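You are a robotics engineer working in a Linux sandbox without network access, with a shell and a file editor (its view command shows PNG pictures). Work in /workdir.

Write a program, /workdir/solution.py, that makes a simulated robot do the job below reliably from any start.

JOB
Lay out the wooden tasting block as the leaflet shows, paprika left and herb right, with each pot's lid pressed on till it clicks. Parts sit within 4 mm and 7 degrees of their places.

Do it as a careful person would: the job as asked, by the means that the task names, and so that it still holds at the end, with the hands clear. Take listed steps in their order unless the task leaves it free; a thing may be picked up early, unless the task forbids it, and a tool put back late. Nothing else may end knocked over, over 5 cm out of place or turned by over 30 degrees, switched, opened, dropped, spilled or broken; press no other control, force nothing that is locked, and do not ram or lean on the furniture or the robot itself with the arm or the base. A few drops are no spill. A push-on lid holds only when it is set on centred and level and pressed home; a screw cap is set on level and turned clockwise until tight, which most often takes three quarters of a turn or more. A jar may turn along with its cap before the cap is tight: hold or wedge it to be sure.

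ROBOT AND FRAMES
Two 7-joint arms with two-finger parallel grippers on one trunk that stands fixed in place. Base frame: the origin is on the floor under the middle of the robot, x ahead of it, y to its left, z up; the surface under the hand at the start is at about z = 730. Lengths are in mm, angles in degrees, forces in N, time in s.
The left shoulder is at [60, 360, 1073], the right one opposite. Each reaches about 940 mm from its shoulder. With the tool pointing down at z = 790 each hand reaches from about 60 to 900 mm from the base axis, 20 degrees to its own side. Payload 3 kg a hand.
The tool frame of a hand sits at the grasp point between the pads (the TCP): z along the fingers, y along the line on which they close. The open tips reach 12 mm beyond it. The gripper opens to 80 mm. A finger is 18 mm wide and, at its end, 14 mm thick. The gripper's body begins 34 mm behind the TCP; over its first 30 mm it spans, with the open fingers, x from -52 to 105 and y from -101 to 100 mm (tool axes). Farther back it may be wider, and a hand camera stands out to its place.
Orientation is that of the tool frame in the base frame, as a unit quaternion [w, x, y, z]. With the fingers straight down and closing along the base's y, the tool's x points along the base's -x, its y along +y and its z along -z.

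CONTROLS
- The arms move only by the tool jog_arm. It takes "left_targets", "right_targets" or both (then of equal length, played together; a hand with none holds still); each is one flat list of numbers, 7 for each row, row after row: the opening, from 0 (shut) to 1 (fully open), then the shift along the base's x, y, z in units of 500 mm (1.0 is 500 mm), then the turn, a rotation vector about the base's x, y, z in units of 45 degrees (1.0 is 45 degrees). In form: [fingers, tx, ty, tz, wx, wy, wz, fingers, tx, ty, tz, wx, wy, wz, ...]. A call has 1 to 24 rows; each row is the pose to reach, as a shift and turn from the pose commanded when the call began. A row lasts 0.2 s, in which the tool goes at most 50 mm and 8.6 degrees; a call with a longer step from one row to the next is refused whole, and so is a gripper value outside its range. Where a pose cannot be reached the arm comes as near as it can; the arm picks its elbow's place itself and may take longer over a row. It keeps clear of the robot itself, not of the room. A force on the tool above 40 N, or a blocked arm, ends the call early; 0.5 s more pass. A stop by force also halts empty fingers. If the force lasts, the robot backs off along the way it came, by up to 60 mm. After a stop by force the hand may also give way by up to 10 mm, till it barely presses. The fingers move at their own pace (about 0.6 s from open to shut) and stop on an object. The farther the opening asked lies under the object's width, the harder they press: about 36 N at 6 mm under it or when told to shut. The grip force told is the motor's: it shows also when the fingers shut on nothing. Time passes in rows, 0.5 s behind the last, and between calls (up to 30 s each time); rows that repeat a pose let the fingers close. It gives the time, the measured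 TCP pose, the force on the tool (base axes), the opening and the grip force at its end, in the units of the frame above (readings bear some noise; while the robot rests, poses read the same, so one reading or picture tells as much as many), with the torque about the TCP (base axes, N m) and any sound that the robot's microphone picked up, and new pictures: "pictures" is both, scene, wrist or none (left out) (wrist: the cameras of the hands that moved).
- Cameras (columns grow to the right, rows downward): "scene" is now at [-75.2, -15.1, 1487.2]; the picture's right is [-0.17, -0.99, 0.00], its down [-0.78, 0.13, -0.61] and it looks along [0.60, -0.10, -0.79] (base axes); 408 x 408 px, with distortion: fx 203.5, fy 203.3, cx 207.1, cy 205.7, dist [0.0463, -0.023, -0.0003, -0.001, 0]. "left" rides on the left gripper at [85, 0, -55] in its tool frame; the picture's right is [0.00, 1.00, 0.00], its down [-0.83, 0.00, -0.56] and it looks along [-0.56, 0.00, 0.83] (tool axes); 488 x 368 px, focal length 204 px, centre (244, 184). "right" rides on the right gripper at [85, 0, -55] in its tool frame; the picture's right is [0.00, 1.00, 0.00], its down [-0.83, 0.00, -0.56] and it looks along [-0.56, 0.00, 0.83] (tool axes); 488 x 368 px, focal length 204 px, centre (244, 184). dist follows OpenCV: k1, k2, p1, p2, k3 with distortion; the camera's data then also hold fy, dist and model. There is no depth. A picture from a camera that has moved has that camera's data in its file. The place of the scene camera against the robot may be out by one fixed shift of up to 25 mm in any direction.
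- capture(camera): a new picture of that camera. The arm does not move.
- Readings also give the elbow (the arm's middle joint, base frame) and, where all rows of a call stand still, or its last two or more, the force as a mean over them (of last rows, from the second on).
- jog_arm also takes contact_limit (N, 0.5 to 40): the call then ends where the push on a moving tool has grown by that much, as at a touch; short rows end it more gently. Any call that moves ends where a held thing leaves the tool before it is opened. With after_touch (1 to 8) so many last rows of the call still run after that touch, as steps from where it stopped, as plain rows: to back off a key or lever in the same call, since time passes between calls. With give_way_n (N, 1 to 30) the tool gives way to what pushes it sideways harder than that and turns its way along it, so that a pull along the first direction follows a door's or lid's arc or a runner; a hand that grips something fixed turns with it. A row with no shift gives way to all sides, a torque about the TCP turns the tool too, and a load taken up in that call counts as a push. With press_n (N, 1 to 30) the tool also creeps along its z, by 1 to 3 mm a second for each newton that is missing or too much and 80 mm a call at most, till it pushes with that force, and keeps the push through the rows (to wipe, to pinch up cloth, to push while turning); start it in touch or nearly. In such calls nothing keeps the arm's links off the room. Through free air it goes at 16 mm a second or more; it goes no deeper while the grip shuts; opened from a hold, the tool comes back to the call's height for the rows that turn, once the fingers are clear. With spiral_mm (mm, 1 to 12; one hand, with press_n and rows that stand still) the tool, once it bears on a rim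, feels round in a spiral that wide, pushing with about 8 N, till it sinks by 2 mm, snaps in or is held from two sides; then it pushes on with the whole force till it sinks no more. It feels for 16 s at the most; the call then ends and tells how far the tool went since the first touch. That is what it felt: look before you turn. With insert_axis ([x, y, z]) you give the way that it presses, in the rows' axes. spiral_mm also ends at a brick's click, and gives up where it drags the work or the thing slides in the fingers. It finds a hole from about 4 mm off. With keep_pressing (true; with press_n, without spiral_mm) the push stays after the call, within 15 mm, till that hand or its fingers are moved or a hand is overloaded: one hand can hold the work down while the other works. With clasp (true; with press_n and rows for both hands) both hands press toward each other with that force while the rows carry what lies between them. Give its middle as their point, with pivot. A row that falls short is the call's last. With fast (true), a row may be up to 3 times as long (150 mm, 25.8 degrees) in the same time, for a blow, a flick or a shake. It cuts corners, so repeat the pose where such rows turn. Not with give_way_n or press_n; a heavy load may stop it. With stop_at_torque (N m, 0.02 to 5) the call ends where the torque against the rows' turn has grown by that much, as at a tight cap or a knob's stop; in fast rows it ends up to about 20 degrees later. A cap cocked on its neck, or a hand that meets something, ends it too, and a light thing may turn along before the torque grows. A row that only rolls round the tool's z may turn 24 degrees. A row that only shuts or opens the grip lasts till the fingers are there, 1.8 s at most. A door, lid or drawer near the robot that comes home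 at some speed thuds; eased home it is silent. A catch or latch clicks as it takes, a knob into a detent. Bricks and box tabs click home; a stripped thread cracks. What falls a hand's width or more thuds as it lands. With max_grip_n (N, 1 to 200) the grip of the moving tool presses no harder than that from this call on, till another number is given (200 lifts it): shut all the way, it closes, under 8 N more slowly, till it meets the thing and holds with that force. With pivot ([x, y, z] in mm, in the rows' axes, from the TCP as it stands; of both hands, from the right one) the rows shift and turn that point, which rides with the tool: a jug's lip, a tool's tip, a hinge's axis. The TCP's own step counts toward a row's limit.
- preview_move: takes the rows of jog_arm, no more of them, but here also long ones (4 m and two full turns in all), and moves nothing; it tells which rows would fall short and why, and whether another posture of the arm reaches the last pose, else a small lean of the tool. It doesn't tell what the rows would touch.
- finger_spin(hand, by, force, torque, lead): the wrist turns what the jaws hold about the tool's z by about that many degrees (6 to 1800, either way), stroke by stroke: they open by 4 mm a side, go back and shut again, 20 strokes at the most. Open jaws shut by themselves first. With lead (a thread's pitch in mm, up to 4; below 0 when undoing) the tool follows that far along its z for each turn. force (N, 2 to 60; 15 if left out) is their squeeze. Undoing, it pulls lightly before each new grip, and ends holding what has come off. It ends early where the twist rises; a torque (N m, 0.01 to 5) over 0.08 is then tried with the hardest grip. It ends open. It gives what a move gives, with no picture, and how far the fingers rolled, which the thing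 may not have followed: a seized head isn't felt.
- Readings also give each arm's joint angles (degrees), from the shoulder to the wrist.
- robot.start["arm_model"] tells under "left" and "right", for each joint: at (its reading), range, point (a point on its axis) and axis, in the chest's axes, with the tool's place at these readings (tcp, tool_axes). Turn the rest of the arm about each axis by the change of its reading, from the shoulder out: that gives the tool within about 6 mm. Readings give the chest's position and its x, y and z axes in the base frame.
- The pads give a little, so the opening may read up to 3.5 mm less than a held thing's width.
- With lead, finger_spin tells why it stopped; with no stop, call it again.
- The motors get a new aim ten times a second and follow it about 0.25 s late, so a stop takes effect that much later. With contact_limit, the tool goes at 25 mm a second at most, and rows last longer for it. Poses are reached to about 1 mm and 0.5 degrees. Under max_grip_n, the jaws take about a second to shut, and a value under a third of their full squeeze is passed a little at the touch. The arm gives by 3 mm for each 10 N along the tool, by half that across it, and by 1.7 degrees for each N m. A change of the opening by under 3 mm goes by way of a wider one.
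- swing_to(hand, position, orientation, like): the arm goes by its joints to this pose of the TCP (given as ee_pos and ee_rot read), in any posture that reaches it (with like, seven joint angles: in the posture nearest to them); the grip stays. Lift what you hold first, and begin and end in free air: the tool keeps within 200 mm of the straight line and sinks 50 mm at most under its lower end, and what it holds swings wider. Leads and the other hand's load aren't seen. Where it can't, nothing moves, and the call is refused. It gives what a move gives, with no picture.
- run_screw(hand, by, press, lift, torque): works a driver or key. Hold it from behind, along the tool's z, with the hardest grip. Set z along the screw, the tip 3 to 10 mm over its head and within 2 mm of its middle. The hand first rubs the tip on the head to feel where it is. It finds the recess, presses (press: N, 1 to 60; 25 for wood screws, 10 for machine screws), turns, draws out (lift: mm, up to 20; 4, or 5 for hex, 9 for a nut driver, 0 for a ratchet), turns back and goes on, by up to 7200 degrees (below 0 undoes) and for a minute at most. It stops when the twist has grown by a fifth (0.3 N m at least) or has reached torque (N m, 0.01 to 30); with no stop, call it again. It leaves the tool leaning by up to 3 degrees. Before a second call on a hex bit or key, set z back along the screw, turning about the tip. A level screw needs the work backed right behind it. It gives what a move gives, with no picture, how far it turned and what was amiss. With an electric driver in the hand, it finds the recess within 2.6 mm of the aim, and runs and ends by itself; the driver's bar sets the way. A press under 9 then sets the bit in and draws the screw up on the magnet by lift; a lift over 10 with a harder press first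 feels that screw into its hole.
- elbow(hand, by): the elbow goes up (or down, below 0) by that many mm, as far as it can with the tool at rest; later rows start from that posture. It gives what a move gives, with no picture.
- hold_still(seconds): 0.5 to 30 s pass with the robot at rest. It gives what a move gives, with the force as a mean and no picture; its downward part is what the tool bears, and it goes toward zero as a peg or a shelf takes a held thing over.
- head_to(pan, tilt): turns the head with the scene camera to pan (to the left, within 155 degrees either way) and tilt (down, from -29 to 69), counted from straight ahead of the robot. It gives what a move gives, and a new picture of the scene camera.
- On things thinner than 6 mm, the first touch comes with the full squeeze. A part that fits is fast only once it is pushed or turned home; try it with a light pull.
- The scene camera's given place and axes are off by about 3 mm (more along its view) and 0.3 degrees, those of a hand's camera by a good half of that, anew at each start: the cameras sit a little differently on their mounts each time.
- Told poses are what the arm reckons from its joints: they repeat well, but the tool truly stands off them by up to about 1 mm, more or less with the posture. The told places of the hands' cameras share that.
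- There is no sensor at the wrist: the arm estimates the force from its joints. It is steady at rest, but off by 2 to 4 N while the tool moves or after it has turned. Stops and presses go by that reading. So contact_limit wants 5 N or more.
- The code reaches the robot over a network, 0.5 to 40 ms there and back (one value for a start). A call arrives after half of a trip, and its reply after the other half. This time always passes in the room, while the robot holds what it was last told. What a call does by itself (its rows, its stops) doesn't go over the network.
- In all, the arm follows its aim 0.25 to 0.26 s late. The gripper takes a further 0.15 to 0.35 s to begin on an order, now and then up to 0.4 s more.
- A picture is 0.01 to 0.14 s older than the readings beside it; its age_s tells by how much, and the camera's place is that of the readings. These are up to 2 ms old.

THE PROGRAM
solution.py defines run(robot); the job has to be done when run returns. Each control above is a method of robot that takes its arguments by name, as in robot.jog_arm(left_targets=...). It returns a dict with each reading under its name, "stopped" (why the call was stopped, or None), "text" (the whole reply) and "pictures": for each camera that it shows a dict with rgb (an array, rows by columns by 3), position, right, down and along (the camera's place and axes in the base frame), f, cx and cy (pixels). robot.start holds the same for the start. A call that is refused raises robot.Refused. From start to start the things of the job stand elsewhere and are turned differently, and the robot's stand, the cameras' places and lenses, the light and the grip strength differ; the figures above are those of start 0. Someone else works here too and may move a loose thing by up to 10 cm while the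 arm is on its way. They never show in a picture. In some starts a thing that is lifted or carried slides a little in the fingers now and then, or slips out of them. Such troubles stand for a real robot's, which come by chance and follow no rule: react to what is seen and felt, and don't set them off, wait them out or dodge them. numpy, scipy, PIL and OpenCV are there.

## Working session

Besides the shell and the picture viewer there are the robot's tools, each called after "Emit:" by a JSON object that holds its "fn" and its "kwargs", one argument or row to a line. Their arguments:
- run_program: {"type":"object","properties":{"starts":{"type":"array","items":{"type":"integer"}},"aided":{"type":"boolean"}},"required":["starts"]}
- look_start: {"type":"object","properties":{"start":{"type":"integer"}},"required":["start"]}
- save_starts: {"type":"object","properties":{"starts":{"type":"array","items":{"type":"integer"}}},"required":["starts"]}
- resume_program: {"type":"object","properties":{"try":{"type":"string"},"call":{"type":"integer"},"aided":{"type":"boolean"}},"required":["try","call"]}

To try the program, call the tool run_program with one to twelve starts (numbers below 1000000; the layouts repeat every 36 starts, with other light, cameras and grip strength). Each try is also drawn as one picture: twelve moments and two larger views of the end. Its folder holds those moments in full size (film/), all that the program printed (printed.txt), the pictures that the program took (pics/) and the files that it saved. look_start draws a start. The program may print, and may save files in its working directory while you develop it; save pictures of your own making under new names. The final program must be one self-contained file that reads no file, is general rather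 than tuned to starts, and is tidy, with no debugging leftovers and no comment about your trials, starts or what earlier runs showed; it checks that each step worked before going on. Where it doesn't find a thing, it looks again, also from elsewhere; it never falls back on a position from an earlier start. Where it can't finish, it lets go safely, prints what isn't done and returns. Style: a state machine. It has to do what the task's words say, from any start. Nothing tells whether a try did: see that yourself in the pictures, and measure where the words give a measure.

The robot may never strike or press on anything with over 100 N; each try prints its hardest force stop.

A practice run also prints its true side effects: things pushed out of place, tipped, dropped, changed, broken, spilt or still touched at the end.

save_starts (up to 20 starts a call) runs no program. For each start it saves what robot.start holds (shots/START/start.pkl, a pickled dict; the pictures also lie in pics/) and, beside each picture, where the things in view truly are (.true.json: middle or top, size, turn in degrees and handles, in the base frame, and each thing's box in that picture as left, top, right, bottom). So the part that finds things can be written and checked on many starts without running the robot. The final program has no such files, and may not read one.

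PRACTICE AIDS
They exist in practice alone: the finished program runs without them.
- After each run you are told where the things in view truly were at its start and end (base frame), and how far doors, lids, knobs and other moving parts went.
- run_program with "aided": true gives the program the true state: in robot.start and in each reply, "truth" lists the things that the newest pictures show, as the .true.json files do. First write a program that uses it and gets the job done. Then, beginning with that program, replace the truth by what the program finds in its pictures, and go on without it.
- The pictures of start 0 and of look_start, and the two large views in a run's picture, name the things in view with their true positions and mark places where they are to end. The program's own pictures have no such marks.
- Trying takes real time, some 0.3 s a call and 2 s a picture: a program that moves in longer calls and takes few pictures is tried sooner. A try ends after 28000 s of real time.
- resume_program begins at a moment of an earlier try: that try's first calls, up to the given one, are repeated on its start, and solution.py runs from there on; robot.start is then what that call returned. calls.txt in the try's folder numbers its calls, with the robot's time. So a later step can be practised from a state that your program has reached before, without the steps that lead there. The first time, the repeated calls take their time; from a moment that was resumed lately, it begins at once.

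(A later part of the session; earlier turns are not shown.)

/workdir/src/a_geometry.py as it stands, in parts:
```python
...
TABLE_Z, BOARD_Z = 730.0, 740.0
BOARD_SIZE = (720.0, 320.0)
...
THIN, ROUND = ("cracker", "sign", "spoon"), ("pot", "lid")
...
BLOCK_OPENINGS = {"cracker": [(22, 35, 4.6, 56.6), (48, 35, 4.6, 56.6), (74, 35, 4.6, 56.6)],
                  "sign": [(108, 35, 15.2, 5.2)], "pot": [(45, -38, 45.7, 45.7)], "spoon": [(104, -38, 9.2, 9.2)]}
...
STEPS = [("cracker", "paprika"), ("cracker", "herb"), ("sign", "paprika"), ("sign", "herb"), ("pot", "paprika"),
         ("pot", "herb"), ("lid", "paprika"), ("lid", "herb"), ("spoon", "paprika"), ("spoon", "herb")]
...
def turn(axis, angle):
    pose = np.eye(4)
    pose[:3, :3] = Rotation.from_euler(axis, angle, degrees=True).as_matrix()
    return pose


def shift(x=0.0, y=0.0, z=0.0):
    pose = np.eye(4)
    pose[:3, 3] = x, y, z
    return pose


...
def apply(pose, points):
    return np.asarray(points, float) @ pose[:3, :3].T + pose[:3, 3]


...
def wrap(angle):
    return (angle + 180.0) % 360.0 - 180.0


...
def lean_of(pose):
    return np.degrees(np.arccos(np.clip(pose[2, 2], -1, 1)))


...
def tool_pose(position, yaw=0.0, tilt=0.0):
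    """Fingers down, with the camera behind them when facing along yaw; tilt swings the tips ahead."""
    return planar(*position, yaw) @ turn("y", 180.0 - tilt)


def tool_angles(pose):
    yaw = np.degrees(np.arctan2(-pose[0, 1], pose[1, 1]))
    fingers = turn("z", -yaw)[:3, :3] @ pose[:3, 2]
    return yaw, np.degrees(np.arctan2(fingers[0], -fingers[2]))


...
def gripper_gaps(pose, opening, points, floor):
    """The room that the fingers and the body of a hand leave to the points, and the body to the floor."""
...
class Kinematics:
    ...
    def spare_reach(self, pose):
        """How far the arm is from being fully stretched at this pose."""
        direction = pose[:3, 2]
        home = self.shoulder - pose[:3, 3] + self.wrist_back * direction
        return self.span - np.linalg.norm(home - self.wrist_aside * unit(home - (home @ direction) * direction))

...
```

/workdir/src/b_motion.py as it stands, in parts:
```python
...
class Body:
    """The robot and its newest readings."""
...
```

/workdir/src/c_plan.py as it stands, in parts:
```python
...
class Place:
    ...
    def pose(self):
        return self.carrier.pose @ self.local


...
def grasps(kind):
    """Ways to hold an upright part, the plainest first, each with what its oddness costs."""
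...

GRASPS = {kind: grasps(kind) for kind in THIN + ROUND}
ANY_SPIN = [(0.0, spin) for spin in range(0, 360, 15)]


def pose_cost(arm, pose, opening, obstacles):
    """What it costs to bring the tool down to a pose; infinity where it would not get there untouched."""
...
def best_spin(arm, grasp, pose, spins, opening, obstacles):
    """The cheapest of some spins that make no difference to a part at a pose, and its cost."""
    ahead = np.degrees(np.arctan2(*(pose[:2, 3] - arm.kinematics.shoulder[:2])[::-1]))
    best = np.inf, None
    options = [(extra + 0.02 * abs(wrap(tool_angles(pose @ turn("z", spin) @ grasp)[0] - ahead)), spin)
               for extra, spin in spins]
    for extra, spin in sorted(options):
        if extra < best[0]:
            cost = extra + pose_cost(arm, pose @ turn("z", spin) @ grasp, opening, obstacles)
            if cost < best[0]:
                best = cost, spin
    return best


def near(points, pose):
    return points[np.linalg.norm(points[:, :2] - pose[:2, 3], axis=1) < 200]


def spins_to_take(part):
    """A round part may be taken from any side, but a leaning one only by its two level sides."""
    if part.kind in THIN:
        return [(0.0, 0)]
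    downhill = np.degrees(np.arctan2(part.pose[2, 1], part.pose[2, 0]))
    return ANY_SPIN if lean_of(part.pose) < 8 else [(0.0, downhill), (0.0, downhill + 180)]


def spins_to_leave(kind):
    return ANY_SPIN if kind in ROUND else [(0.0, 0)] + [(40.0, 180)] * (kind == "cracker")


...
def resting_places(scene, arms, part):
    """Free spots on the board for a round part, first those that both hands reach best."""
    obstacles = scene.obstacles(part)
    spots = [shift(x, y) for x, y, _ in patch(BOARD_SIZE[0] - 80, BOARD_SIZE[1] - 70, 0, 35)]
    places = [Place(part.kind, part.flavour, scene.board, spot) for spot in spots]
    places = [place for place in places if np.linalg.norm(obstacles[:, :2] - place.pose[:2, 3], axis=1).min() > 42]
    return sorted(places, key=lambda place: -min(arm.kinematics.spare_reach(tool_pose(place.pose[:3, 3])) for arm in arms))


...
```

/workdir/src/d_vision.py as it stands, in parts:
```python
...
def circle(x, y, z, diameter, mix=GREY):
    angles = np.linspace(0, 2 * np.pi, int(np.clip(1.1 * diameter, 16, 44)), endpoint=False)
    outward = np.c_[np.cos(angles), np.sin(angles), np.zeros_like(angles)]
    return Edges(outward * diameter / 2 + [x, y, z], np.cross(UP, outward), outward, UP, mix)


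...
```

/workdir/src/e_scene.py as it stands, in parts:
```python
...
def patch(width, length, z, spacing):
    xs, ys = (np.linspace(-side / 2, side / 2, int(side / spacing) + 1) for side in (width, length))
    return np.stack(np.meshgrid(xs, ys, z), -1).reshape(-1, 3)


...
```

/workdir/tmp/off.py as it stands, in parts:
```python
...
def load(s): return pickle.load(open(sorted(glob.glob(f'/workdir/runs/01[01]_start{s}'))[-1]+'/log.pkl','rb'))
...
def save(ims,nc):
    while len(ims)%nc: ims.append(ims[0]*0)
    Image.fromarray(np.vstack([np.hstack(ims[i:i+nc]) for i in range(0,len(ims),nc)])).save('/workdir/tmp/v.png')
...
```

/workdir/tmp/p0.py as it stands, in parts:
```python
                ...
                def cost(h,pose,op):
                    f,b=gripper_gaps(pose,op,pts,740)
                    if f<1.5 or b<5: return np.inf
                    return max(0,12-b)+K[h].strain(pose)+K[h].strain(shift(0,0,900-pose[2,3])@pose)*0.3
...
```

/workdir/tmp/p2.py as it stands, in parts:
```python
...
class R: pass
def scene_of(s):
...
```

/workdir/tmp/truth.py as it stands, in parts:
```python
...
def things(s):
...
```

```bash
cd /workdir && cat src/e_scene.py
```

```text
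from d_vision import *


def patch(width, length, z, spacing):
    xs, ys = (np.linspace(-side / 2, side / 2, int(side / spacing) + 1) for side in (width, length))
    return np.stack(np.meshgrid(xs, ys, z), -1).reshape(-1, 3)


# Points at which a thing has its own tint, which is its flavour where no other is named.
SKIN = {"board": patch(680, 280, 0, 30), "block": patch(245, 135, 0, 15), "holder": patch(160, 65, 0, 10),
        "pot": patch(24, 24, POT_HEIGHT, 4), "lid": np.vstack([cylinder_points(r, 10, 10) for r in (8, 15, 22)]),
        "cracker": np.vstack([patch(0, 48, 66, 2), *(patch(0, 52, z, 52) for z in range(36, 64, 4))]),
        "sign": POINTS["sign"][::2], "spoon": POINTS["spoon"][::2]}
TINT = {"board": "white", "block": "wood", "holder": "dark", "spoon": "wood"}
TABLE_AREA = (380.0, -650.0), (1000.0, 400.0)
MAY_LEAN = (6.0, 6.0, 6.0, 15.0, 15.0, 3.0)


@dataclass(eq=False)
class Thing:
    """A thing, with its pose in the frame of what carries it: another thing, a hand, or nothing."""
    kind: str
    flavour: str | None
    local: np.ndarray
    carrier: object = None
    lost: bool = False

    def __str__(self):
        return f"{self.flavour or ''} {self.kind}".strip()

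    @property
    def pose(self):
        return self.local if self.carrier is None else self.carrier.pose @ self.local

    def set_pose(self, pose):
        self.local = pose if self.carrier is None else inverse(self.carrier.pose) @ pose

    @property
    def tint(self):
        return TINT.get(self.kind, self.flavour)

    @property
    def looks(self):
        return LOOKS[self.kind, self.flavour]

    @property
    def solids(self):
        margin = 2.5 * (self.kind in THIN + ROUND)
        return [(self.pose, np.array(low) - margin, np.array(high) + margin) for low, high in BOXES[self.kind]]


def area_around(pose, reach):
    return pose[:2, 3] - reach, pose[:2, 3] + reach


class Scene:
    """What is known of the things on the table."""

    def __init__(self):
        self.things = []
        self.board = self.block = None

    def all(self, kind):
        return [thing for thing in self.things if thing.kind == kind]

    def others(self, *left_out):
        return [thing for thing in self.things if not thing.lost and thing not in left_out]

    def solids(self, thing):
        """What may hide a thing."""
        below = [thing.carrier] if thing.kind == "lid" else []
        return [solid for other in self.others(thing, *below) for solid in other.solids]

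    def obstacles(self, *left_out):
        return np.vstack([apply(thing.pose, POINTS[thing.kind]) for thing in self.others(*left_out)])

    def inside_board(self, pose):
        """How far a place lies inside the board's edge."""
        return (np.array(BOARD_SIZE) / 2 - np.abs(apply(inverse(self.board.pose), pose[:3, 3])[:2])).min()

    def share(self, thing, views, tint=None):
        """The share of a thing that has the right tint, of all that is in sight and not before its like."""
        tint = tint or thing.tint
        if tint is None:
            return max(self.share(thing, views, flavour) for flavour in FLAVOURS)
        points, matches = apply(thing.pose, SKIN[thing.kind]), []
        alike = [solid for other in self.others(thing) if other.tint == tint and other.kind in THIN + ROUND
                 for solid in other.solids] if thing.kind in THIN else []
        for view in views:
            seen = view.sees(points, self.solids(thing)) & view.sees(points + 90 * unit(points - view.eye), alike)
            matches += list(view.tint_gaps(points[seen], tint) < 2.5)
        return np.mean(matches) if len(matches) >= 10 else 0.0

    def try_at(self, thing, pose, views):
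        """Fit a thing near a pose and leave it there; gives the fit, and how well it agrees with the views."""
        thing.set_pose(pose)
        solids = self.solids(thing)
        best = fit(thing.looks, pose, views, solids, MAY_LEAN if lean_of(pose) > 5 else ON_LEVEL)
        if thing.kind == "lid" and thing.carrier is None and best.support < 0.8:
            leaning = fit(thing.looks, best.pose, views, solids, MAY_LEAN, reaches=(8, 6, 4, 3, 2, 1.5, 1.5))
            best = leaning if leaning.support > best.support + 0.15 and leaning.pose[2, 3] > TABLE_Z - 3 else best
        thing.set_pose(best.pose)
        return best, best.support * self.share(thing, views) * (best.count >= 15)

    def measure(self, thing, views):
        """Refine the pose of a thing that should be about where it was; tells whether it is."""
        before = thing.local
        found, agreement = self.try_at(thing, thing.pose, views)
        if agreement < 0.5 or found.doubt > 1:
            thing.local = before
            return False
        return True

    def stances(self, thing, pose):
        """The poses that a thing may have where it shows from above."""
        if thing.kind in ROUND:
            inside = self.inside_board(pose)
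            return [pose] * int(inside > -30) + [shift(z=TABLE_Z - BOARD_Z) @ pose] * int(-130 < inside < -15)
        if thing.kind == "board":
            return [pose if pose[0, 1] > 0 else pose @ turn("z", 180)]
        return [pose, pose @ turn("z", 180)]

    def find(self, thing, views, area):
        """Look for a thing, with what it carries, anywhere in an area; tells whether it was found."""
        before, rated = thing.local, []
        load = [part for part in self.others() if part.carrier is thing]
        foot = {"block": BOARD_Z + BLOCK_SIZE[2], "holder": BOARD_Z + HOLDER_SIZE[2]}.get(thing.kind, BOARD_Z)
        taken = [other.pose for other in self.others(thing) if other.kind in (thing.kind, *ROUND) and other.carrier is None]
        for pose in search(thing.looks, views, foot, area, 2 if thing.kind in ("board", "block") else 8):
            if all(distance(pose, other) > 35 for other in taken):
                for stance in self.stances(thing, pose):
                    agreement = self.try_at(thing, stance, views)[1]
                    if load and agreement > 0.2:
                        agreement *= np.sqrt(np.mean([self.share(part, views) for part in load]))
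                    rated.append((agreement, thing.local))
        agreement, local = max(rated, key=lambda item: item[0], default=(0, None))
        thing.lost = agreement < {"board": 0.2, "lid": 0.55, "pot": 0.3}.get(thing.kind, 0.4)
        thing.local = before if thing.lost else local
        return not thing.lost

    def add(self, kind, flavour, views):
        """Look for one more thing of the set; a holder comes full, and its parts' tints tell their flavours."""
        thing = Thing(kind, flavour, np.eye(4))
        parts = [Thing(part, None, shift(x, y, -DEPTH[kind]), thing)
                 for part, openings in HOLDER_OPENINGS.items() for x, y, *_ in openings if kind == "holder"]
        self.things += [thing, *parts]
        self.find(thing, views, TABLE_AREA)
        for part in parts:
            if part.kind != "spoon" and not thing.lost:
                part.flavour = max(FLAVOURS, key=lambda tint: self.share(part, views, tint))
            part.lost = thing.lost or self.share(part, views) < 0.25
        return thing

    def find_block(self, views):
        self.things = []
        self.block = self.add("block", None, views)
        return not self.block.lost

    def take_stock(self, views):
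        """Look for everything else; tells whether the set is complete."""
        self.things = [self.block]
        self.board = self.add("board", None, views)
        for kind, flavours in (("holder", (None, None)), ("lid", FLAVOURS), ("pot", FLAVOURS)):
            for flavour in flavours:
                self.add(kind, flavour, views)
        found = Counter((thing.kind, thing.flavour) for thing in self.others())
        return not self.board.lost and all(
            found[kind, flavour] == (3 if kind == "cracker" else 1)
            for kind, flavour in STEPS if kind != "spoon") and found["spoon", None] == 2
```

```bash
cd /workdir && cat tmp/aided1.py; cat tmp/p2.py; cat tmp/off.py; cat tmp/t7.py; cat tmp/mv.py; ls runs | tail -30
```

```text
import pickle, time
LOG=[]
NAMES={('pot','paprika'):'paprika dip pot',('pot','herb'):'herb dip pot',('lid','paprika'):'orange pot lid',('lid','herb'):'green pot lid'}
def tname(kind,fl): return NAMES.get((kind,fl)) or ('tasting spoon' if kind=='spoon' else f'{fl} {kind}')
class Dev:
    def __init__(s,robot):
        s.body=Body(robot); s.arms=list(s.body.arms.values()); s.truth=list(robot.start['truth'])
    def snap(s,arm,tag):
        r=s.body.call('capture',camera=arm if isinstance(arm,str) else arm.name)
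        P=dict(r['pictures'][arm if isinstance(arm,str) else arm.name]); P['tag']=tag; P['truth']=r.get('truth'); P['t']=s.body.reading['time_s']
        if not isinstance(arm,str): P['ee']=arm.pose[:3,3]; P['R']=arm.pose[:3,:3]; P['opening']=arm.opening; P['hand']=arm.name
        LOG.append(P); return r['truth']
def tpose(t,kind):
    h=SIZES[kind][2]
    return planar(t['centre'][0],t['centre'][1],t['centre'][2]-h/2,t['yaw'] if kind not in ROUND else 0)
def say(body,arm,tag,r):
    print(f"  {tag} t={body.reading['time_s']:.1f} z={arm.pose[2,3]:.1f} op={arm.opening} F={body.reading[arm.name+'_wrist_force']} stop={r['stopped']}", [k for k in r if 'sound' in k or 'hear' in k], [l for l in r['text'].split('\n') if 'click' in l or 'sound' in l or 'thud' in l or 'slid' in l or 'slip' in l])
CALLS=[]
class Proxy:
    def __init__(s,r): s._r=r; s.start=r.start; s.Refused=r.Refused
    def __getattr__(s,n):
        f=getattr(s._r,n)
        def g(**k):
            r=f(**k); CALLS.append((n,k,{a:b for a,b in r.items() if a!='pictures'}))
            if r.get('heard'): print('  HEARD',r['heard'],r['time_s'])
            if r.get('stopped') and 'as much as was asked' not in r['stopped']: print('  STOPPED',r['stopped'],r['time_s'])
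            return r
        return g
def run(robot):
    try: job(Proxy(robot))
    finally: pickle.dump(LOG,open('log.pkl','wb')); pickle.dump(CALLS,open('calls.pkl','wb'))
def job(robot):
    D=Dev(robot); body=D.body; arms=D.arms; L,R=arms
    L.unfold()
    L.travel(tool_pose((620,140,1000),0,-15)); tr=D.snap(L,'survey L')
    L.travel(L.parking)
    R.unfold()
    R.travel(tool_pose((620,-130,1000),0,-15)); tr=tr+D.snap(R,'survey M')
    R.travel(tool_pose((620,-380,1000),0,-15)); tr=tr+D.snap(R,'survey R')
    tr=list({(t['name'],tuple(t['centre'])):t for t in tr}.values())
    T={}
    for t in tr: T.setdefault(t['name'],[]).append(t)
    for t in D.truth:
        if not any(np.linalg.norm(np.array(t['centre'])-u['centre'])<3 for u in T.get(t['name'],[])): T.setdefault(t['name'],[]).append(t); print('added',t['name'])
    B=T['tasting block'][0]; B=planar(*B['centre'][:2],764,B['yaw'])
    H=[planar(*T[n][0]['centre'][:2],760,T[n][0]['yaw'])@shift(-34,-18) for n in('herb sign','paprika sign')]
    board=planar(*(H[0][:2,3]+H[1][:2,3])/2,740,yaw_of(H[0]))@shift(0,75)
    parts=[]
    for kind in SIZES:
        for fl in (FLAVOURS if kind!='spoon' else (None,)):
            for t in T[tname(kind,fl)]: parts.append(Part(kind,fl,tpose(t,kind)))
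    fixed=np.vstack([apply(B,slab_points(BLOCK_SIZE)),apply(board,leaflet_points())]+[apply(h,slab_points(HOLDER_SIZE)) for h in H])
    rng=np.random.default_rng(int(abs(robot.start['left_ee_pos'][0])*10)); done=set(); last=R; pots={}
    for kind,fl in STEPS:
        sgn=-1 if fl=='paprika' else 1
        for o in BLOCK_OPENINGS['pot' if kind=='lid' else kind]:
            local=shift(sgn*o[0],o[1],-BLOCK_DEPTH[kind] if kind!='lid' else -BLOCK_DEPTH['pot']+38-LID_OVERLAP)
            goal=B@local
            best=Transfer(np.inf); bp=None
            for p in [p for p in parts if p.kind==kind and p.flavour in(fl,None) and p not in done]:
                pts=np.vstack([fixed]+[q.points for q in parts if q is not p and not(kind=='lid' and q.kind=='pot' and q.flavour==fl)])
                t=plan_transfer(arms,kind,p.pose,goal,pts,best.cost)
                if t.arm: best=t;bp=p
            if bp is None: print('NO PLAN',kind,fl); continue
            arm=best.arm
            print('\n'+kind[:3],fl[0],arm.name[0],'%.0f'%tool_angles(best.grasp)[1],'t%.0f'%body.reading['time_s'],end='; ',flush=True)
            if last is not None and last is not arm: last.travel(last.parking)
            last=arm
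            try:
                take=best.start@best.grasp
                arm.asked_opening=OPEN_TO_TAKE[kind]
                arm.travel(arm.above(take))
                arm.go(shift(z=45)@take)
                tr=D.snap(arm,f'prepick {kind} {fl}')
                c=[t for t in tr if t['name']==tname(kind,fl)]
                if c:
                    t=min(c,key=lambda t:np.linalg.norm(np.array(t['centre'][:2])-bp.pose[:2,3])); now=tpose(t,kind)
                    d=now[:3,3]-bp.pose[:3,3]
                    if np.linalg.norm(d)>1: print('  MOVED',d,t)
                    take=shift(*d)@take
                    if t.get('tilt',0)>10: raise Setback('tilted')
                else: print('  not in view')
                arm.go(shift(z=18)@take,10)
                arm.go(take,6)
                r=arm.set_opening(0); 
                held=inverse(arm.pose)@shift(*d)@best.start
                D.snap(arm,f'shut {kind} {fl}')
                arm.go(shift(z=25)@arm.aim,8)
                arm.rise(arm.TRAVEL_Z)
                put=best.goal@inverse(held)
                depth=BLOCK_DEPTH.get(kind,LID_OVERLAP)
                arm.travel(arm.above(put))
                tr=D.snap(arm,f'over {kind} {fl}')
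                c=[t for t in tr if t['name']=='tasting block']
                if c:
                    B2=planar(*c[0]['centre'][:2],764,c[0]['yaw'])
                    if distance(B,B2)>0.5: print('  BLOCK MOVED',c[0])
                    put=B2@inverse(B)@put; B=B2
                if arm.opening<1:
                    print('LOST',[t for t in tr+D.snap('scene','lost') if t['name']==tname(kind,fl)],'hand',arm.pose[:3,3]); raise Setback('lost')
                off=rng.uniform(-1,1,2)*(2.5 if kind!='lid' else 2.0)
                put=best.goal@shift(*off)@inverse(best.goal)@put
                arm.go(shift(z=depth+9)@put,15)
                tr=D.snap(arm,f'hover {kind} {fl}')
                c=[t for t in tr if t['name']==tname(kind,fl)]
                exp=arm.pose@held
                if c:
                    t=min(c,key=lambda t:np.linalg.norm(np.array(t['centre'][:2])-exp[:2,3]))
                    if np.linalg.norm(tpose(t,kind)[:3,3]-exp[:3,3])>1.6 or t.get('tilt',0)>1: print('  held err',np.round(tpose(t,kind)[:3,3]-exp[:3,3],1),'yaw',round(wrap(t['yaw']-yaw_of(exp)),1),'tilt',t.get('tilt'),'op',arm.opening)
                r=arm.line(shift(z=-3)@put,2.5,contact_limit=8)
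                left=arm.pose[2,3]-put[2,3]
                print('off %.1f %.1f left %.1f'%(*off,left),end='; ')
                if left>(12 if kind!='lid' else 3):
                    D.snap(arm,f'rim {kind} {fl}')
                    r=arm.jog([arm.aim]*2,press_n=10 if kind!='lid' else 18,spiral_mm=4,insert_axis=[0,0,-1])
                    print('SPIRAL',np.round(apply(inverse(put@held@shift(*-off)),(arm.pose@held)[:3,3]),1),repr(r['stopped']),[l for l in r['text'].split('\n') if not l.startswith(('left','right','chest','head','time'))],end='; ')
                elif kind=='lid':
                    r=arm.jog([arm.aim]*8,press_n=20,insert_axis=[0,0,-1])
                    print('PRESS %.1f'%(arm.pose[2,3]-put[2,3]),body.reading[arm.name+'_wrist_force'],repr(r['stopped']),end='; ')
                r=arm.set_opening(OPEN_TO_LEAVE[kind])
                arm.go(shift(z=40)@arm.aim,10)
                tr=D.snap(arm,f'after {kind} {fl}')
                c=[t for t in tr if t['name']==tname(kind,fl)]
                if c:
                    t=min(c,key=lambda t:np.linalg.norm(np.array(t['centre'][:2])-goal[:2,3]))
                    if np.linalg.norm(apply(inverse(B@local),tpose(t,kind)[:3,3]))>2: print('  placed',np.round(apply(inverse(B@local),tpose(t,kind)[:3,3]),1),'yaw',round(wrap(t['yaw']-yaw_of(B)),1),'tilt',t.get('tilt'),t.get('foot_top_z'))
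                arm.rise(arm.TRAVEL_Z)
            except Setback as e:
                print('  SETBACK',e); D.snap(arm,'setback'); D.snap('scene','setback'); arm.set_opening(OPEN_TO_LEAVE[kind]); arm.rise(arm.TRAVEL_Z)
            bp.pose=goal; done.add(bp)
    last.travel(last.parking)
    D.snap('scene','end')
import sys,time; sys.path[:0]=['/workdir/src','/workdir/tmp']
from b_motion import *
from c_plan import *
from truth import *
import pickle
class R: pass
def scene_of(s):
    T=things(s); S=Scene()
    B=T['tasting block'][0]; S.block=Thing('block',None,planar(*B['centre'][:2],764,B['yaw']))
    H=[planar(*T[n][0]['centre'][:2],760,T[n][0]['yaw'])@shift(-34,-18) for n in('herb sign','paprika sign')]
    S.board=Thing('board',None,planar(*(H[0][:2,3]+H[1][:2,3])/2,740,yaw_of(H[0]))@shift(0,75)); S.things=[S.block,S.board]
    for Hh,fl,sg in zip(H,(['herb','paprika','herb'],['paprika','herb','paprika']),('herb','paprika')):
        h=Thing('holder',None,Hh); S.things.append(h)
        for o,f in zip(HOLDER_OPENINGS['cracker'],fl): S.things.append(Thing('cracker',f,shift(o[0],o[1],-16),h))
        S.things+=[Thing('sign',sg,shift(34,18,-16),h),Thing('spoon',None,shift(67,-18,-16),h)]
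    for k,f,n in [('pot','paprika','paprika dip pot'),('pot','herb','herb dip pot'),('lid','paprika','orange pot lid'),('lid','herb','green pot lid')]:
        t=T[n][0]; P=planar(*t['centre'][:2],740,0)
        if t['tilt']>5: P=shift(*t['centre'])@turn('x',t['tilt']*(-1 if t['centre'][1]>-100 else 1))@shift(z=-6)
        S.things.append(Thing(k,f,P))
    return S
if __name__=='__main__':
  for s in (range(36) if len(sys.argv)<2 else map(int,sys.argv[1:])):
    t0=time.time(); r=R(); r.start=pickle.load(open(f'/workdir/shots/{s}/start.pkl','rb')); body=Body(r); arms=list(body.arms.values())
    S=scene_of(s); out=[]; done=[]; pots={}
    for kind,fl in STEPS:
        sgn=-1 if fl=='paprika' else 1
        places=[Place(kind,fl,S.block,shift(sgn*o[0],o[1],-18)) for o in BLOCK_OPENINGS[kind]] if kind!='lid' else [Place(kind,fl,pots[fl],shift(z=31))]
        for place in places:
            for n in range(3):
                c=[p for p in S.all(kind) if p.flavour in(fl,None) and p not in done]
                t=min((plan(S,arms,p,place) for p in c),key=lambda t:t.cost)
                if not t.arm: out.append(f'{kind[:2]}{fl[0]}:NONE'); t=Transfer(0,None,c[0],place)
                elif t.cost>25: out.append(f'{kind[:2]}{fl[0]}:{t.arm.name[0].upper()}{lean_of(t.take@turn("y",180)):.0f}({t.cost:.0f})'+('' if t.place is place else '>%s'%t.place.pose[:2,3].round()))
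                t.part.carrier=None; t.part.local=t.place.pose
                if t.place is place: break
            done.append(t.part)
            if kind=='pot': pots[fl]=t.part
    print(s,*out,'%.0fs'%(time.time()-t0),flush=True)
import sys,glob,pickle,time; sys.path[:0]=['/workdir/src','/workdir/tmp']
from e_scene import *
from types import SimpleNamespace as NS
from PIL import Image
np.set_printoptions(precision=2,suppress=True,linewidth=170)
RUNS=[37,41,43,44,45,71,38,39,42,49,50,53,54,59,60,61]
def load(s): return pickle.load(open(sorted(glob.glob(f'/workdir/runs/01[01]_start{s}'))[-1]+'/log.pkl','rb'))
BOX={"cracker":[((-1.6,-27,0),(1.6,27,67))],"sign":[((-7,-2,0),(7,2,40)),((-21,-2,40),(21,2,64))],
"spoon":[((-4,-4,0),(4,4,56)),((-10.5,-4,54),(10.5,3,82))],"pot":[((-20,-20,0),(20,20,38))],"lid":[((-24,-24,0),(24,24,12))],
"block":[((-130,-75,-24),(130,75,0))],"holder":[((-85,-37.5,-20),(85,37.5,0))]}
def kindof(t):
    n=t['name']
    for k,w in [('lid','lid'),('pot','pot'),('cracker','cracker'),('sign','sign'),('spoon','spoon'),('block','block'),('holder','holder'),('board','board')]:
        if w in n: return k
def flav(t): return 'paprika' if 'paprika' in t['name'] or 'orange' in t['name'] else 'herb' if 'herb' in t['name'] or 'green' in t['name'] else None
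def tpose(t):
    k=kindof(t); c=t['centre']
    return planar(c[0],c[1],c[2]+t['size'][2]/2*(1 if k in('block','holder','board') else -1),t['yaw'])
def tsolids(P,skip=None):
    return [(tpose(t),np.array(a,float)-(0 if kindof(t) in('block','holder') else 2.5),np.array(b,float)+(0 if kindof(t) in('block','holder') else 2.5)) for t in P['truth'] if kindof(t) in BOX and t is not skip for a,b in BOX[kindof(t)]]
def handpose(P):
    T=shift(*P['ee']); T[:3,:3]=P['R']; return T
def mkview(P,mount=np.eye(4)):
    lo,hi,n=gripper_boxes(P['opening']); T=handpose(P)
    return View(P,NS(mount=mount,name=P["hand"]),[(T,a-1,b+1) for a,b in zip(lo[:n+1],hi[:n+1])])
def draw(v,looks,pose,solids,sc=3,reach=1.5,im=None):
    im=cv2.resize(v.rgb.astype(np.uint8),None,fx=sc,fy=sc,interpolation=cv2.INTER_CUBIC) if im is None else np.ascontiguousarray(im[::-1,::-1])
    S=Sighting(looks,pose,[v],solids,reach); m,c=S.peaks()
    for p,o in zip(S.pixels,c&(np.abs(m)<0.8)): cv2.circle(im,tuple(int(round(x)) for x in (p+0.5)*sc-0.5),1,(0,255,255) if o else (255,0,255),-1)
    return im[::-1,::-1]
def save(ims,nc):
    while len(ims)%nc: ims.append(ims[0]*0)
    Image.fromarray(np.vstack([np.hstack(ims[i:i+nc]) for i in range(0,len(ims),nc)])).save('/workdir/tmp/v.png')
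def err(pose,true):
    d=inverse(true)@pose; return np.r_[d[:3,3],yaw_of(d)]
from off import *
M=pickle.load(open('mounts.pkl','rb'))
AG={}
_t=Scene.try_at
def ta(self,thing,pose,views):
    r=_t(self,thing,pose,views); AG.setdefault(id(thing),[]).append(r[1]); return r
Scene.try_at=ta
for s in (RUNS if len(sys.argv)<2 else map(int,sys.argv[1:])):
    L=load(s); V0=[mkview(P) for P in L[:3]]; V=[mkview(P,M[s,P['hand']]) for P in L[:3]]
    T=list({(t['name'],tuple(t['centre'])):t for P in L[:3] for t in P['truth']}.values())
    S=Scene(); t0=time.time(); AG.clear(); a=S.find_block(V0); b=S.take_stock(V); out=[]
    for th in S.things:
        c=[t for t in T if kindof(t)==th.kind and flav(t)==th.flavour]
        e=min((np.linalg.norm(tpose(t)[:3,3]-th.pose[:3,3]) for t in c),default=-1)
        ag=sorted(AG.get(id(th),[]))[::-1]
        if th.carrier is None: out.append('%s%s %.0f/%.0f'%(th.kind[:2],'!' if th.lost or e>4 else '',100*ag[0],100*(ag+[0])[1])+(' lean%.0f'%lean_of(th.pose) if lean_of(th.pose)>2 else '')+(' e%.0f'%e if e>4 else ''))
        elif th.lost or e>4 or S.share(th,V)<0.8: out.append('[%s e%.0f sh%.2f]'%(th,e,S.share(th,V)))
    print(s,a,b,*out,'%.0fs'%(time.time()-t0),flush=True)
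import pickle,sys,glob,numpy as np,cv2
from PIL import Image
# usage: mv.py scale ncols run:tagsubstr[:n] ...
sc=float(sys.argv[1]); nc=int(sys.argv[2]); ims=[]
for a in sys.argv[3:]:
    p=a.split(':'); run=sorted(glob.glob(f'/workdir/runs/*_start{p[0]}' if '_' not in p[0] else f'/workdir/runs/{p[0]}'))[-1]
    L=pickle.load(open(run+'/log.pkl','rb'))
    i=int(p[1]) if p[1].isdigit() else [i for i,P in enumerate(L) if p[1] in P['tag']][int(p[2]) if len(p)>2 else 0]
    im=L[i]['rgb']
    if im.shape[1]==488: im=im[::-1,::-1]
    im=cv2.resize(im,(int(488*sc),int(368*sc)),interpolation=cv2.INTER_CUBIC)
    cv2.putText(im,f"{p[0]} {i} {L[i]['tag']}",(5,15),0,0.5,(255,255,0),1); ims.append(im)
while len(ims)%nc: ims.append(ims[0]*0)
Image.fromarray(np.vstack([np.hstack(ims[i:i+nc]) for i in range(0,len(ims),nc)])).save('/workdir/tmp/v.png')
002_start1
004_start0
005_start4
006_start20
007_start2
008_start0
009_start37
009_start40
009_start41
009_start43
009_start44
009_start45
010_start37
010_start41
010_start43
010_start44
010_start45
010_start71
011_start38
011_start39
011_start42
011_start49
011_start50
011_start53
011_start54
011_start55
011_start59
011_start60
011_start61
011_start65
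```

```bash
cd /workdir && cat tmp/t3.py | head -80; cat tmp/truth.py; ls; ls shots/0 shots/0/pics
```

```text
from off import *
M=pickle.load(open('mounts.pkl','rb')); ims=[]
for a in sys.argv[1:]:
    s,i=map(int,a.split(':')); P=load(s)[i]; w=P['tag'].split(); v=mkview(P,M[s,P['hand']])
    kind='block' if w[0] in('over','hover') else w[1] if w[1] in ROUND else 'holder'
    c=[t for t in P['truth'] if kindof(t)==kind and (kind not in ROUND or flav(t)==w[2])]
    t=min(c,key=lambda t:np.linalg.norm(np.array(t['centre'][:2])-P['ee'][:2])); so=tsolids(P,t)
    lk=LOOKS[kind,w[2] if kind in ROUND else None]
    f=fit(lk,tpose(t),[v],so); im=draw(v,lk,f.pose,so,2)
    if kind in ROUND:
        u=v.project(apply(f.pose,[[0,0,10]]))[0]; im=draw(v,lk,f.pose,so,6)[::-1,::-1]; x,y=int(np.clip(u[0]*6-488,0,1900)),int(np.clip(u[1]*6-368,0,1400)); im=im[y:y+736,x:x+976][::-1,::-1]
    ims.append(im)
save(ims,2)
import json,pickle,numpy as np
def things(s):
    T={}; seen=set()
    for c in ['scene','left','right']:
        for t in json.load(open(f'/workdir/shots/{s}/pics/000_{c}.true.json'))['things']:
            k=(t['name'],tuple(t['centre']))
            if k in seen: continue
            seen.add(k); T.setdefault(t['name'],[]).append(t)
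    return T
pics
runs
shots
solution.py
src
start0
tmp
shots/0:
pics
start.pkl

shots/0/pics:
000_left.json
000_left.png
000_left.true.json
000_right.json
000_right.png
000_right.true.json
000_scene.json
000_scene.png
000_scene.true.json
```

View /workdir/start0/pics/000_scene.png

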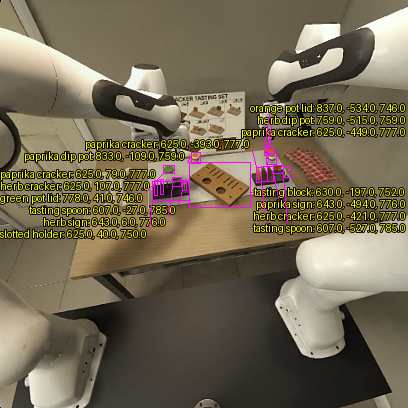

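```bash
cd /workdir && cat shots/0/pics/000_scene.true.json | python3 -c "
import json,sys
for t in json.load(sys.stdin)['things']: print(t['name'],t['centre'],t['size'],t.get('yaw'))
"; python3 - <<'E'
import sys; sys.path[:0]=['/workdir/tmp']
from truth import *
import collections
names=collections.Counter()
for s in range(36):
    T=things(s)
    names.update(T.keys())
print(names)
for s in range(36):
    T=things(s)
    print(s,[ (k,np.round(v[0]['centre']).astype(int).tolist(),np.round(v[0]['size']).astype(int).tolist(),round(v[0].get('yaw',0))) for k,v in T.items() if not any(w in k for w in ('cracker','sign','spoon','pot','block'))])
E
```

```text
tasting block [630.0, -197.0, 752.0] [260.0, 150.0, 24.0] -143.0
paprika cracker [625.0, -393.0, 777.0] [3.0, 54.0, 67.0] -90.0
paprika cracker [625.0, 79.0, 777.0] [3.0, 54.0, 67.0] -90.0
paprika cracker [625.0, -449.0, 777.0] [3.0, 54.0, 67.0] -90.0
paprika dip pot [833.0, -109.0, 759.0] [44.0, 44.0, 38.0] 61.0
tasting spoon [607.0, -27.0, 785.0] [21.0, 8.0, 82.0] -90.0
paprika sign [643.0, -494.0, 776.0] [42.0, 4.0, 64.0] -90.0
herb cracker [625.0, 107.0, 777.0] [3.0, 54.0, 67.0] -90.0
herb cracker [625.0, -421.0, 777.0] [3.0, 54.0, 67.0] -90.0
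herb cracker [625.0, 51.0, 777.0] [3.0, 54.0, 67.0] -90.0
herb dip pot [759.0, -515.0, 759.0] [44.0, 44.0, 38.0] -117.0
tasting spoon [607.0, -527.0, 785.0] [21.0, 8.0, 82.0] -90.0
herb sign [643.0, 6.0, 776.0] [42.0, 4.0, 64.0] -90.0
orange pot lid [837.0, -534.0, 746.0] [51.0, 51.0, 12.0] -167.0
green pot lid [778.0, 41.0, 746.0] [51.0, 51.0, 12.0] 125.0
slotted holder [625.0, 40.0, 750.0] [170.0, 75.0, 20.0] -90.0
Counter({'tasting block': 36, 'paprika cracker': 36, 'paprika dip pot': 36, 'tasting spoon': 36, 'paprika sign': 36, 'herb cracker': 36, 'herb dip pot': 36, 'herb sign': 36, 'orange pot lid': 36, 'green pot lid': 36, 'slotted holder': 35, 'spice jar': 1})
0 [('slotted holder', [625, 40, 750], [170, 75, 20], -90)]
1 [('spice jar', [420, -573, 1340], [43, 43, 100], 168)]
2 [('slotted holder', [675, 140, 750], [170, 75, 20], -90)]
3 [('slotted holder', [565, -396, 750], [170, 75, 20], -90)]
4 [('slotted holder', [625, -460, 750], [170, 75, 20], -90)]
5 [('slotted holder', [667, 122, 750], [170, 75, 20], -93)]
6 [('slotted holder', [625, 90, 750], [170, 75, 20], -90)]
7 [('slotted holder', [570, 135, 750], [170, 75, 20], -92)]
8 [('slotted holder', [625, 90, 750], [170, 75, 20], -90)]
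9 [('slotted holder', [613, -359, 750], [170, 75, 20], -91)]
10 [('slotted holder', [725, 140, 750], [170, 75, 20], -90)]
11 [('slotted holder', [725, 190, 750], [170, 75, 20], -90)]
12 [('slotted holder', [725, 140, 750], [170, 75, 20], -90)]
13 [('slotted holder', [576, 134, 750], [170, 75, 20], -90)]
14 [('slotted holder', [675, 140, 750], [170, 75, 20], -90)]
15 [('slotted holder', [668, 145, 750], [170, 75, 20], -91)]
16 [('slotted holder', [671, 36, 750], [170, 75, 20], -91)]
17 [('slotted holder', [621, 126, 750], [170, 75, 20], -90)]
18 [('slotted holder', [616, 147, 750], [170, 75, 20], -90)]
19 [('slotted holder', [675, 40, 750], [170, 75, 20], -90)]
20 [('slotted holder', [725, -310, 750], [170, 75, 20], -90)]
21 [('slotted holder', [625, 40, 750], [170, 75, 20], -90)]
22 [('slotted holder', [675, 40, 750], [170, 75, 20], -90)]
23 [('slotted holder', [568, 105, 750], [170, 75, 20], -89)]
24 [('slotted holder', [625, 90, 750], [170, 75, 20], -90)]
25 [('slotted holder', [574, -376, 750], [170, 75, 20], -89)]
26 [('slotted holder', [700, -433, 750], [170, 75, 20], -92)]
27 [('slotted holder', [575, -460, 750], [170, 75, 20], -90)]
28 [('slotted holder', [669, 88, 750], [170, 75, 20], -90)]
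29 [('slotted holder', [675, -460, 750], [170, 75, 20], -90)]
30 [('slotted holder', [675, 140, 750], [170, 75, 20], -90)]
31 [('slotted holder', [667, 133, 750], [170, 75, 20], -90)]
32 [('slotted holder', [618, 80, 750], [170, 75, 20], -91)]
33 [('slotted holder', [675, 40, 750], [170, 75, 20], -90)]
34 [('slotted holder', [675, 140, 750], [170, 75, 20], -90)]
35 [('slotted holder', [564, 156, 750], [170, 75, 20], -93)]
```

```bash
cd /workdir && python3 - <<'E'
import sys,json; sys.path[:0]=['/workdir/tmp','/workdir/src']
from p2 import *
import cv2
from PIL import Image
ims=[]
for s in (3,23,35,10,11,12,20,26):
    st=pickle.load(open(f'shots/{s}/start.pkl','rb')); P=st['pictures']['scene']; S=scene_of(s)
    im=cv2.resize(P['rgb'],None,fx=2,fy=2,interpolation=cv2.INTER_CUBIC)
    R_=np.array([P['right'],P['down'],P['along']],float)
    for dy in (-160,-205,-250):
        pts=apply(S.board.pose,[[x,dy,-10] for x in range(-320,321,40)])
        uv,_=cv2.projectPoints((pts-np.array(P['position']))@R_.T,np.zeros(3),np.zeros(3),np.array([[P['f'],0,P['cx']],[0,P.get('fy',P['f']),P['cy']],[0,0,1.]]),np.array(P['dist'],float))
        for u in uv[:,0]: cv2.circle(im,tuple(int(x) for x in u*2),2,(0,255,255),-1)
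    ims.append(im[200:620,180:660])
Image.fromarray(np.vstack([np.hstack(ims[:4]),np.hstack(ims[4:])])).save('tmp/v.png')
E
```

```text
(no output)
```

View /workdir/tmp/v.png

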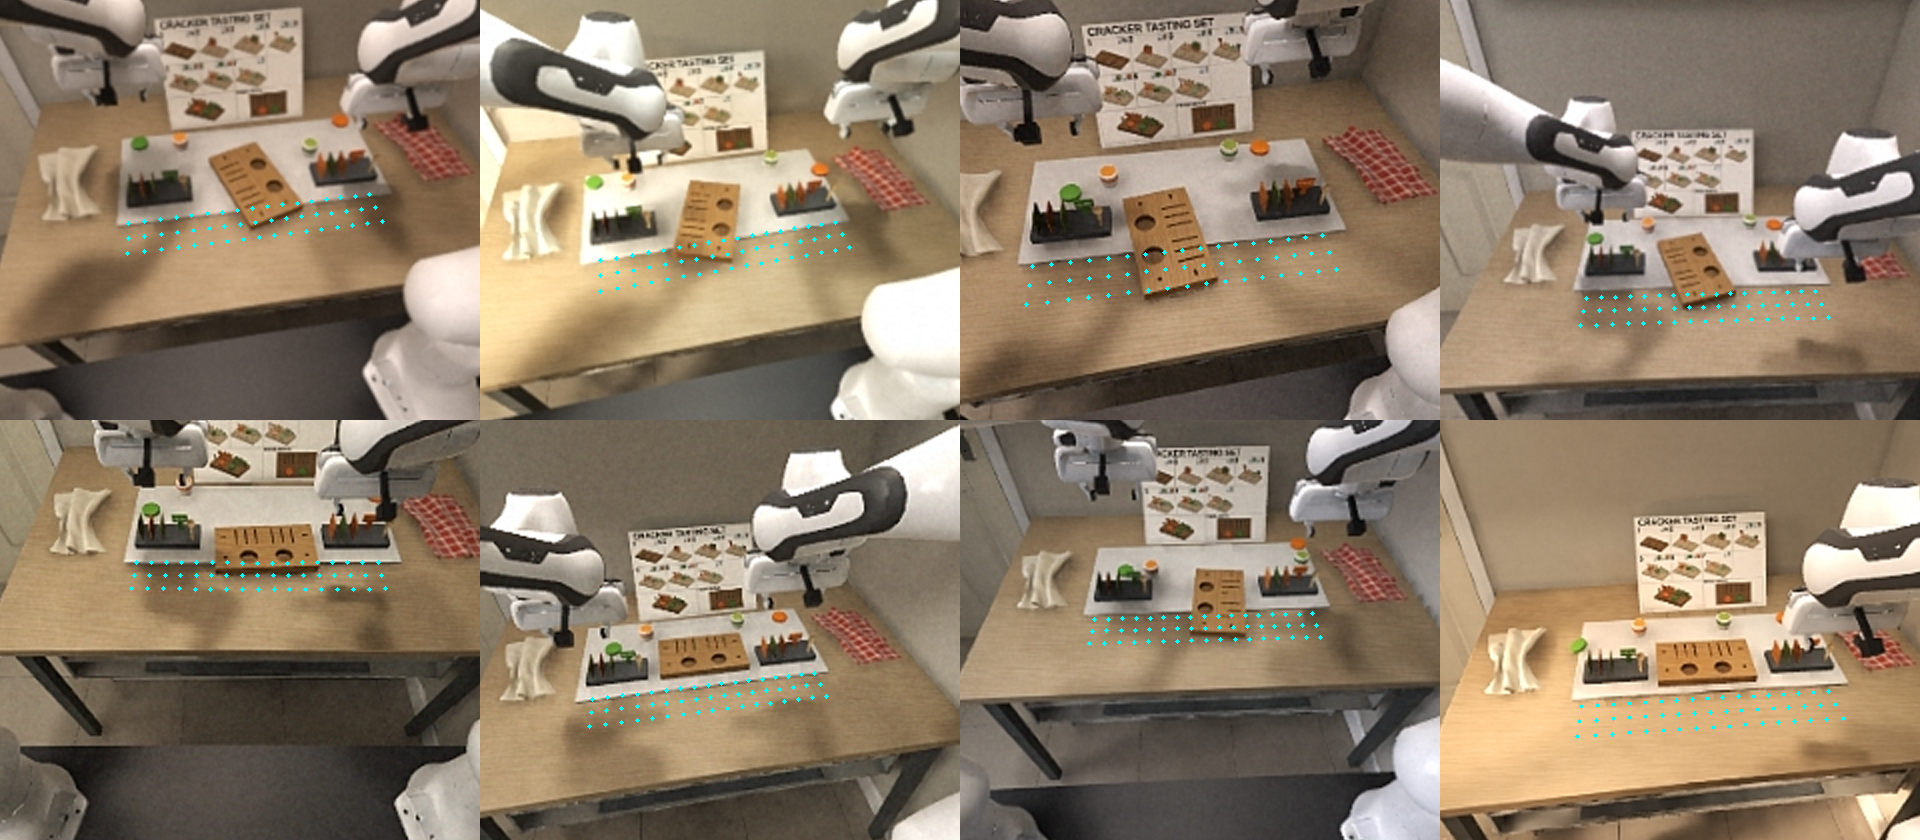

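```bash
cd /workdir && python3 - <<'E'
import re
p='src/c_plan.py'; s=open(p).read()
s=s.replace('''GRASPS = {kind: grasps(kind) for kind in THIN + ROUND}
ANY_SPIN = [(0.0, spin) for spin in range(0, 360, 15)]
''','''GRASPS = {kind: grasps(kind) for kind in THIN + ROUND}
''')
s=s.replace('''    """The cheapest of some spins that make no difference to a part at a pose, and its cost."""
    ahead = np.degrees(np.arctan2(*(pose[:2, 3] - arm.kinematics.shoulder[:2])[::-1]))
    best = np.inf, None
    options = [(extra + 0.02 * abs(wrap(tool_angles(pose @ turn("z", spin) @ grasp)[0] - ahead)), spin)
               for extra, spin in spins]
''','''    """The cheapest of some spins (None for any) that make no difference to a part at a pose, and its cost."""
    ahead = np.degrees(np.arctan2(*(pose[:2, 3] - arm.kinematics.shoulder[:2])[::-1]))
    spins = spins or [(0.0, ahead - tool_angles(pose @ grasp)[0] + spin) for spin in range(0, 360, 15)]
    best = np.inf, None
    options = [(extra + 0.02 * abs(wrap(tool_angles(pose @ turn("z", spin) @ grasp)[0] - ahead)), spin)
               for extra, spin in spins]
''')
s=s.replace("return ANY_SPIN if lean_of(part.pose) < 8 else","return None if lean_of(part.pose) < 8 else")
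s=s.replace("return ANY_SPIN if kind in ROUND else","return None if kind in ROUND else")
s=s.replace('''    """Free spots on the board for a round part, first those that both hands reach best."""
    obstacles = scene.obstacles(part)
    spots = [shift(x, y) for x, y, _ in patch(BOARD_SIZE[0] - 80, BOARD_SIZE[1] - 70, 0, 35)]
''','''    """Free spots for a round part on the board and just before it, first those that both hands reach best."""
    obstacles = scene.obstacles(part)
    spots = [shift(x, y) for x, y, _ in patch(BOARD_SIZE[0] - 80, BOARD_SIZE[1] - 70, 0, 35)]
    spots += [shift(x, -BOARD_SIZE[1] / 2 - 50, TABLE_Z - BOARD_Z) for x in np.linspace(-280, 280, 9)]
''')
open(p,'w').write(s)
E
cd tmp && (python3 p2.py 10 11 12 14 20 26 34 > o1.txt &  python3 p2.py 9 25 29 2 30 22 33 31 28 > o2.txt; wait; cat o1.txt o2.txt)
```

```text
10 crh:L8(27) sih:L16(33) pop:NONE poh:R24(38) lip:R24(31) lih:L8(32)>[590. 170.] 21s
11 crh:L16(33) sih:L30(69) pop:L40(70)>[590. 220.] poh:R32(43) lip:R24(28) 18s
12 crp:L16(34) crh:R23(43) crh:R36(74) sip:R16(46) sih:R16(53) pop:NONE poh:R24(39) lip:R24(34) 17s
14 crp:R8(38) pop:L40(61)>[540. 170.] 14s
20 crp:L30(69) lip:R40(66)>[ 590. -270.] 9s
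26 crh:R16(29) pop:L46(82)>[583. 102.] poh:R16(34) lip:R24(29) lih:L24(30)>[583. 102.] 14s
34 crh:R23(40) pop:R40(70)>[540. 100.] lih:L16(29) 32s
9 lip:R24(26)>[483. -36.] 6s
25 lih:L18(26)>[659. 161.] 4s
29 lih:L19(27)>[540. -70.] 5s
2 crh:R23(40) pop:L32(44) 5s
30 crp:R16(34) pop:L32(58)>[540. 170.] lih:L24(33) 17s
22 lih:L8(33)>[540.  -0.] 7s
33 pop:R24(40) lip:R24(26) lih:L16(34)>[540.  -0.] 5s
31 crp:R8(27) 3s
28 3s
```

```bash
cd /workdir/tmp && cat > p4.py <<'E'
from p2 import *
for s in map(int,sys.argv[1:]):
    r=R(); r.start=pickle.load(open(f'/workdir/shots/{s}/start.pkl','rb')); body=Body(r); arms=list(body.arms.values())
    S=scene_of(s)
    # move crackers and signs to the block
    for kind,fl in STEPS[:4]:
        sgn=-1 if fl=='paprika' else 1
        for o,p in zip(BLOCK_OPENINGS[kind],[p for p in S.all(kind) if p.flavour==fl]): p.carrier=None; p.local=S.block.pose@shift(sgn*o[0],o[1],-18)
    pot=[p for p in S.all('pot') if p.flavour=='paprika'][0]; ob=near(S.obstacles(pot),pot.pose)
    print(s,pot.pose[:3,3],'board',S.board.pose[:2,3])
    for arm in arms:
        ahead=np.degrees(np.arctan2(*(pot.pose[:2,3]-arm.kinematics.shoulder[:2])[::-1]))
        for tilt in (40,-40,46,-46,52,-52,58,-58,64,-64):
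          for back,up in((0,0),(6,0),(0,4),(6,4)):
            out=[]
            for sp in range(0,360,5):
                P=pot.pose@turn('z',ahead+sp)@tool_pose((-back*np.sign(tilt),0,33+up),0,tilt)
                c=pose_cost(arm,P,58,ob)
                if c<np.inf: out.append((round(c),sp,round(arm.kinematics.spare_reach(P)),np.round(gripper_gaps(P,58,ob,740)).astype(int).tolist()))
            if out: print(' ',arm.name,tilt,back,up,len(out),sorted(out)[:3])
E
python3 p4.py 10 12 11 26
```

```text
10 [895.  49. 740.] board [ 800. -110.]
12 [878.  56. 740.] board [ 800. -110.]
  left -46 6 0 1 [(33, 140, 10, [17, 5])]
  left -46 6 4 1 [(29, 140, 11, [17, 7])]
  left -52 6 0 1 [(24, 140, 13, [17, 9])]
  left -52 6 4 1 [(22, 140, 15, [17, 9])]
  left -58 0 0 1 [(30, 140, 11, [16, 7])]
  left -58 6 0 2 [(25, 140, 15, [17, 7]), (26, 145, 21, [16, 4])]
  left -58 0 4 1 [(29, 140, 12, [16, 7])]
  left -58 6 4 3 [(19, 140, 17, [17, 10]), (25, 135, 10, [19, 11]), (25, 145, 22, [17, 4])]
11 [928. 160. 740.] board [800. -60.]
  left -40 6 0 4 [(20, 190, 6, [54, 30]), (21, 185, 7, [57, 30]), (21, 195, 5, [52, 30])]
  left -40 6 4 5 [(19, 185, 8, [59, 34]), (19, 190, 7, [57, 34]), (20, 195, 6, [54, 34])]
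  left -46 6 0 5 [(17, 190, 9, [51, 23]), (17, 195, 9, [50, 23]), (19, 185, 10, [54, 23])]
  left -46 0 4 2 [(23, 190, 5, [58, 27]), (23, 195, 4, [56, 27])]
  left -46 6 4 5 [(16, 190, 10, [54, 27]), (16, 195, 10, [52, 27]), (17, 200, 8, [51, 27])]
  left -52 6 0 5 [(17, 190, 10, [48, 16]), (18, 195, 10, [47, 16]), (19, 200, 9, [46, 16])]
  left -52 0 4 2 [(22, 190, 5, [55, 20]), (23, 195, 6, [53, 20])]
  left -52 6 4 5 [(15, 190, 11, [51, 20]), (17, 195, 11, [49, 20]), (18, 200, 10, [49, 20])]
  left -58 6 4 2 [(22, 200, 11, [46, 13]), (22, 205, 10, [46, 13])]
26 [879.  -2. 740.] board [ 782.65186003 -185.00998319]
  left -46 6 0 2 [(36, 190, 5, [36, 5]), (36, 195, 4, [40, 5])]
  left -46 6 4 2 [(30, 190, 6, [39, 8]), (34, 195, 5, [42, 5])]
  right -46 6 4 1 [(34, 160, 6, [51, 4])]
```

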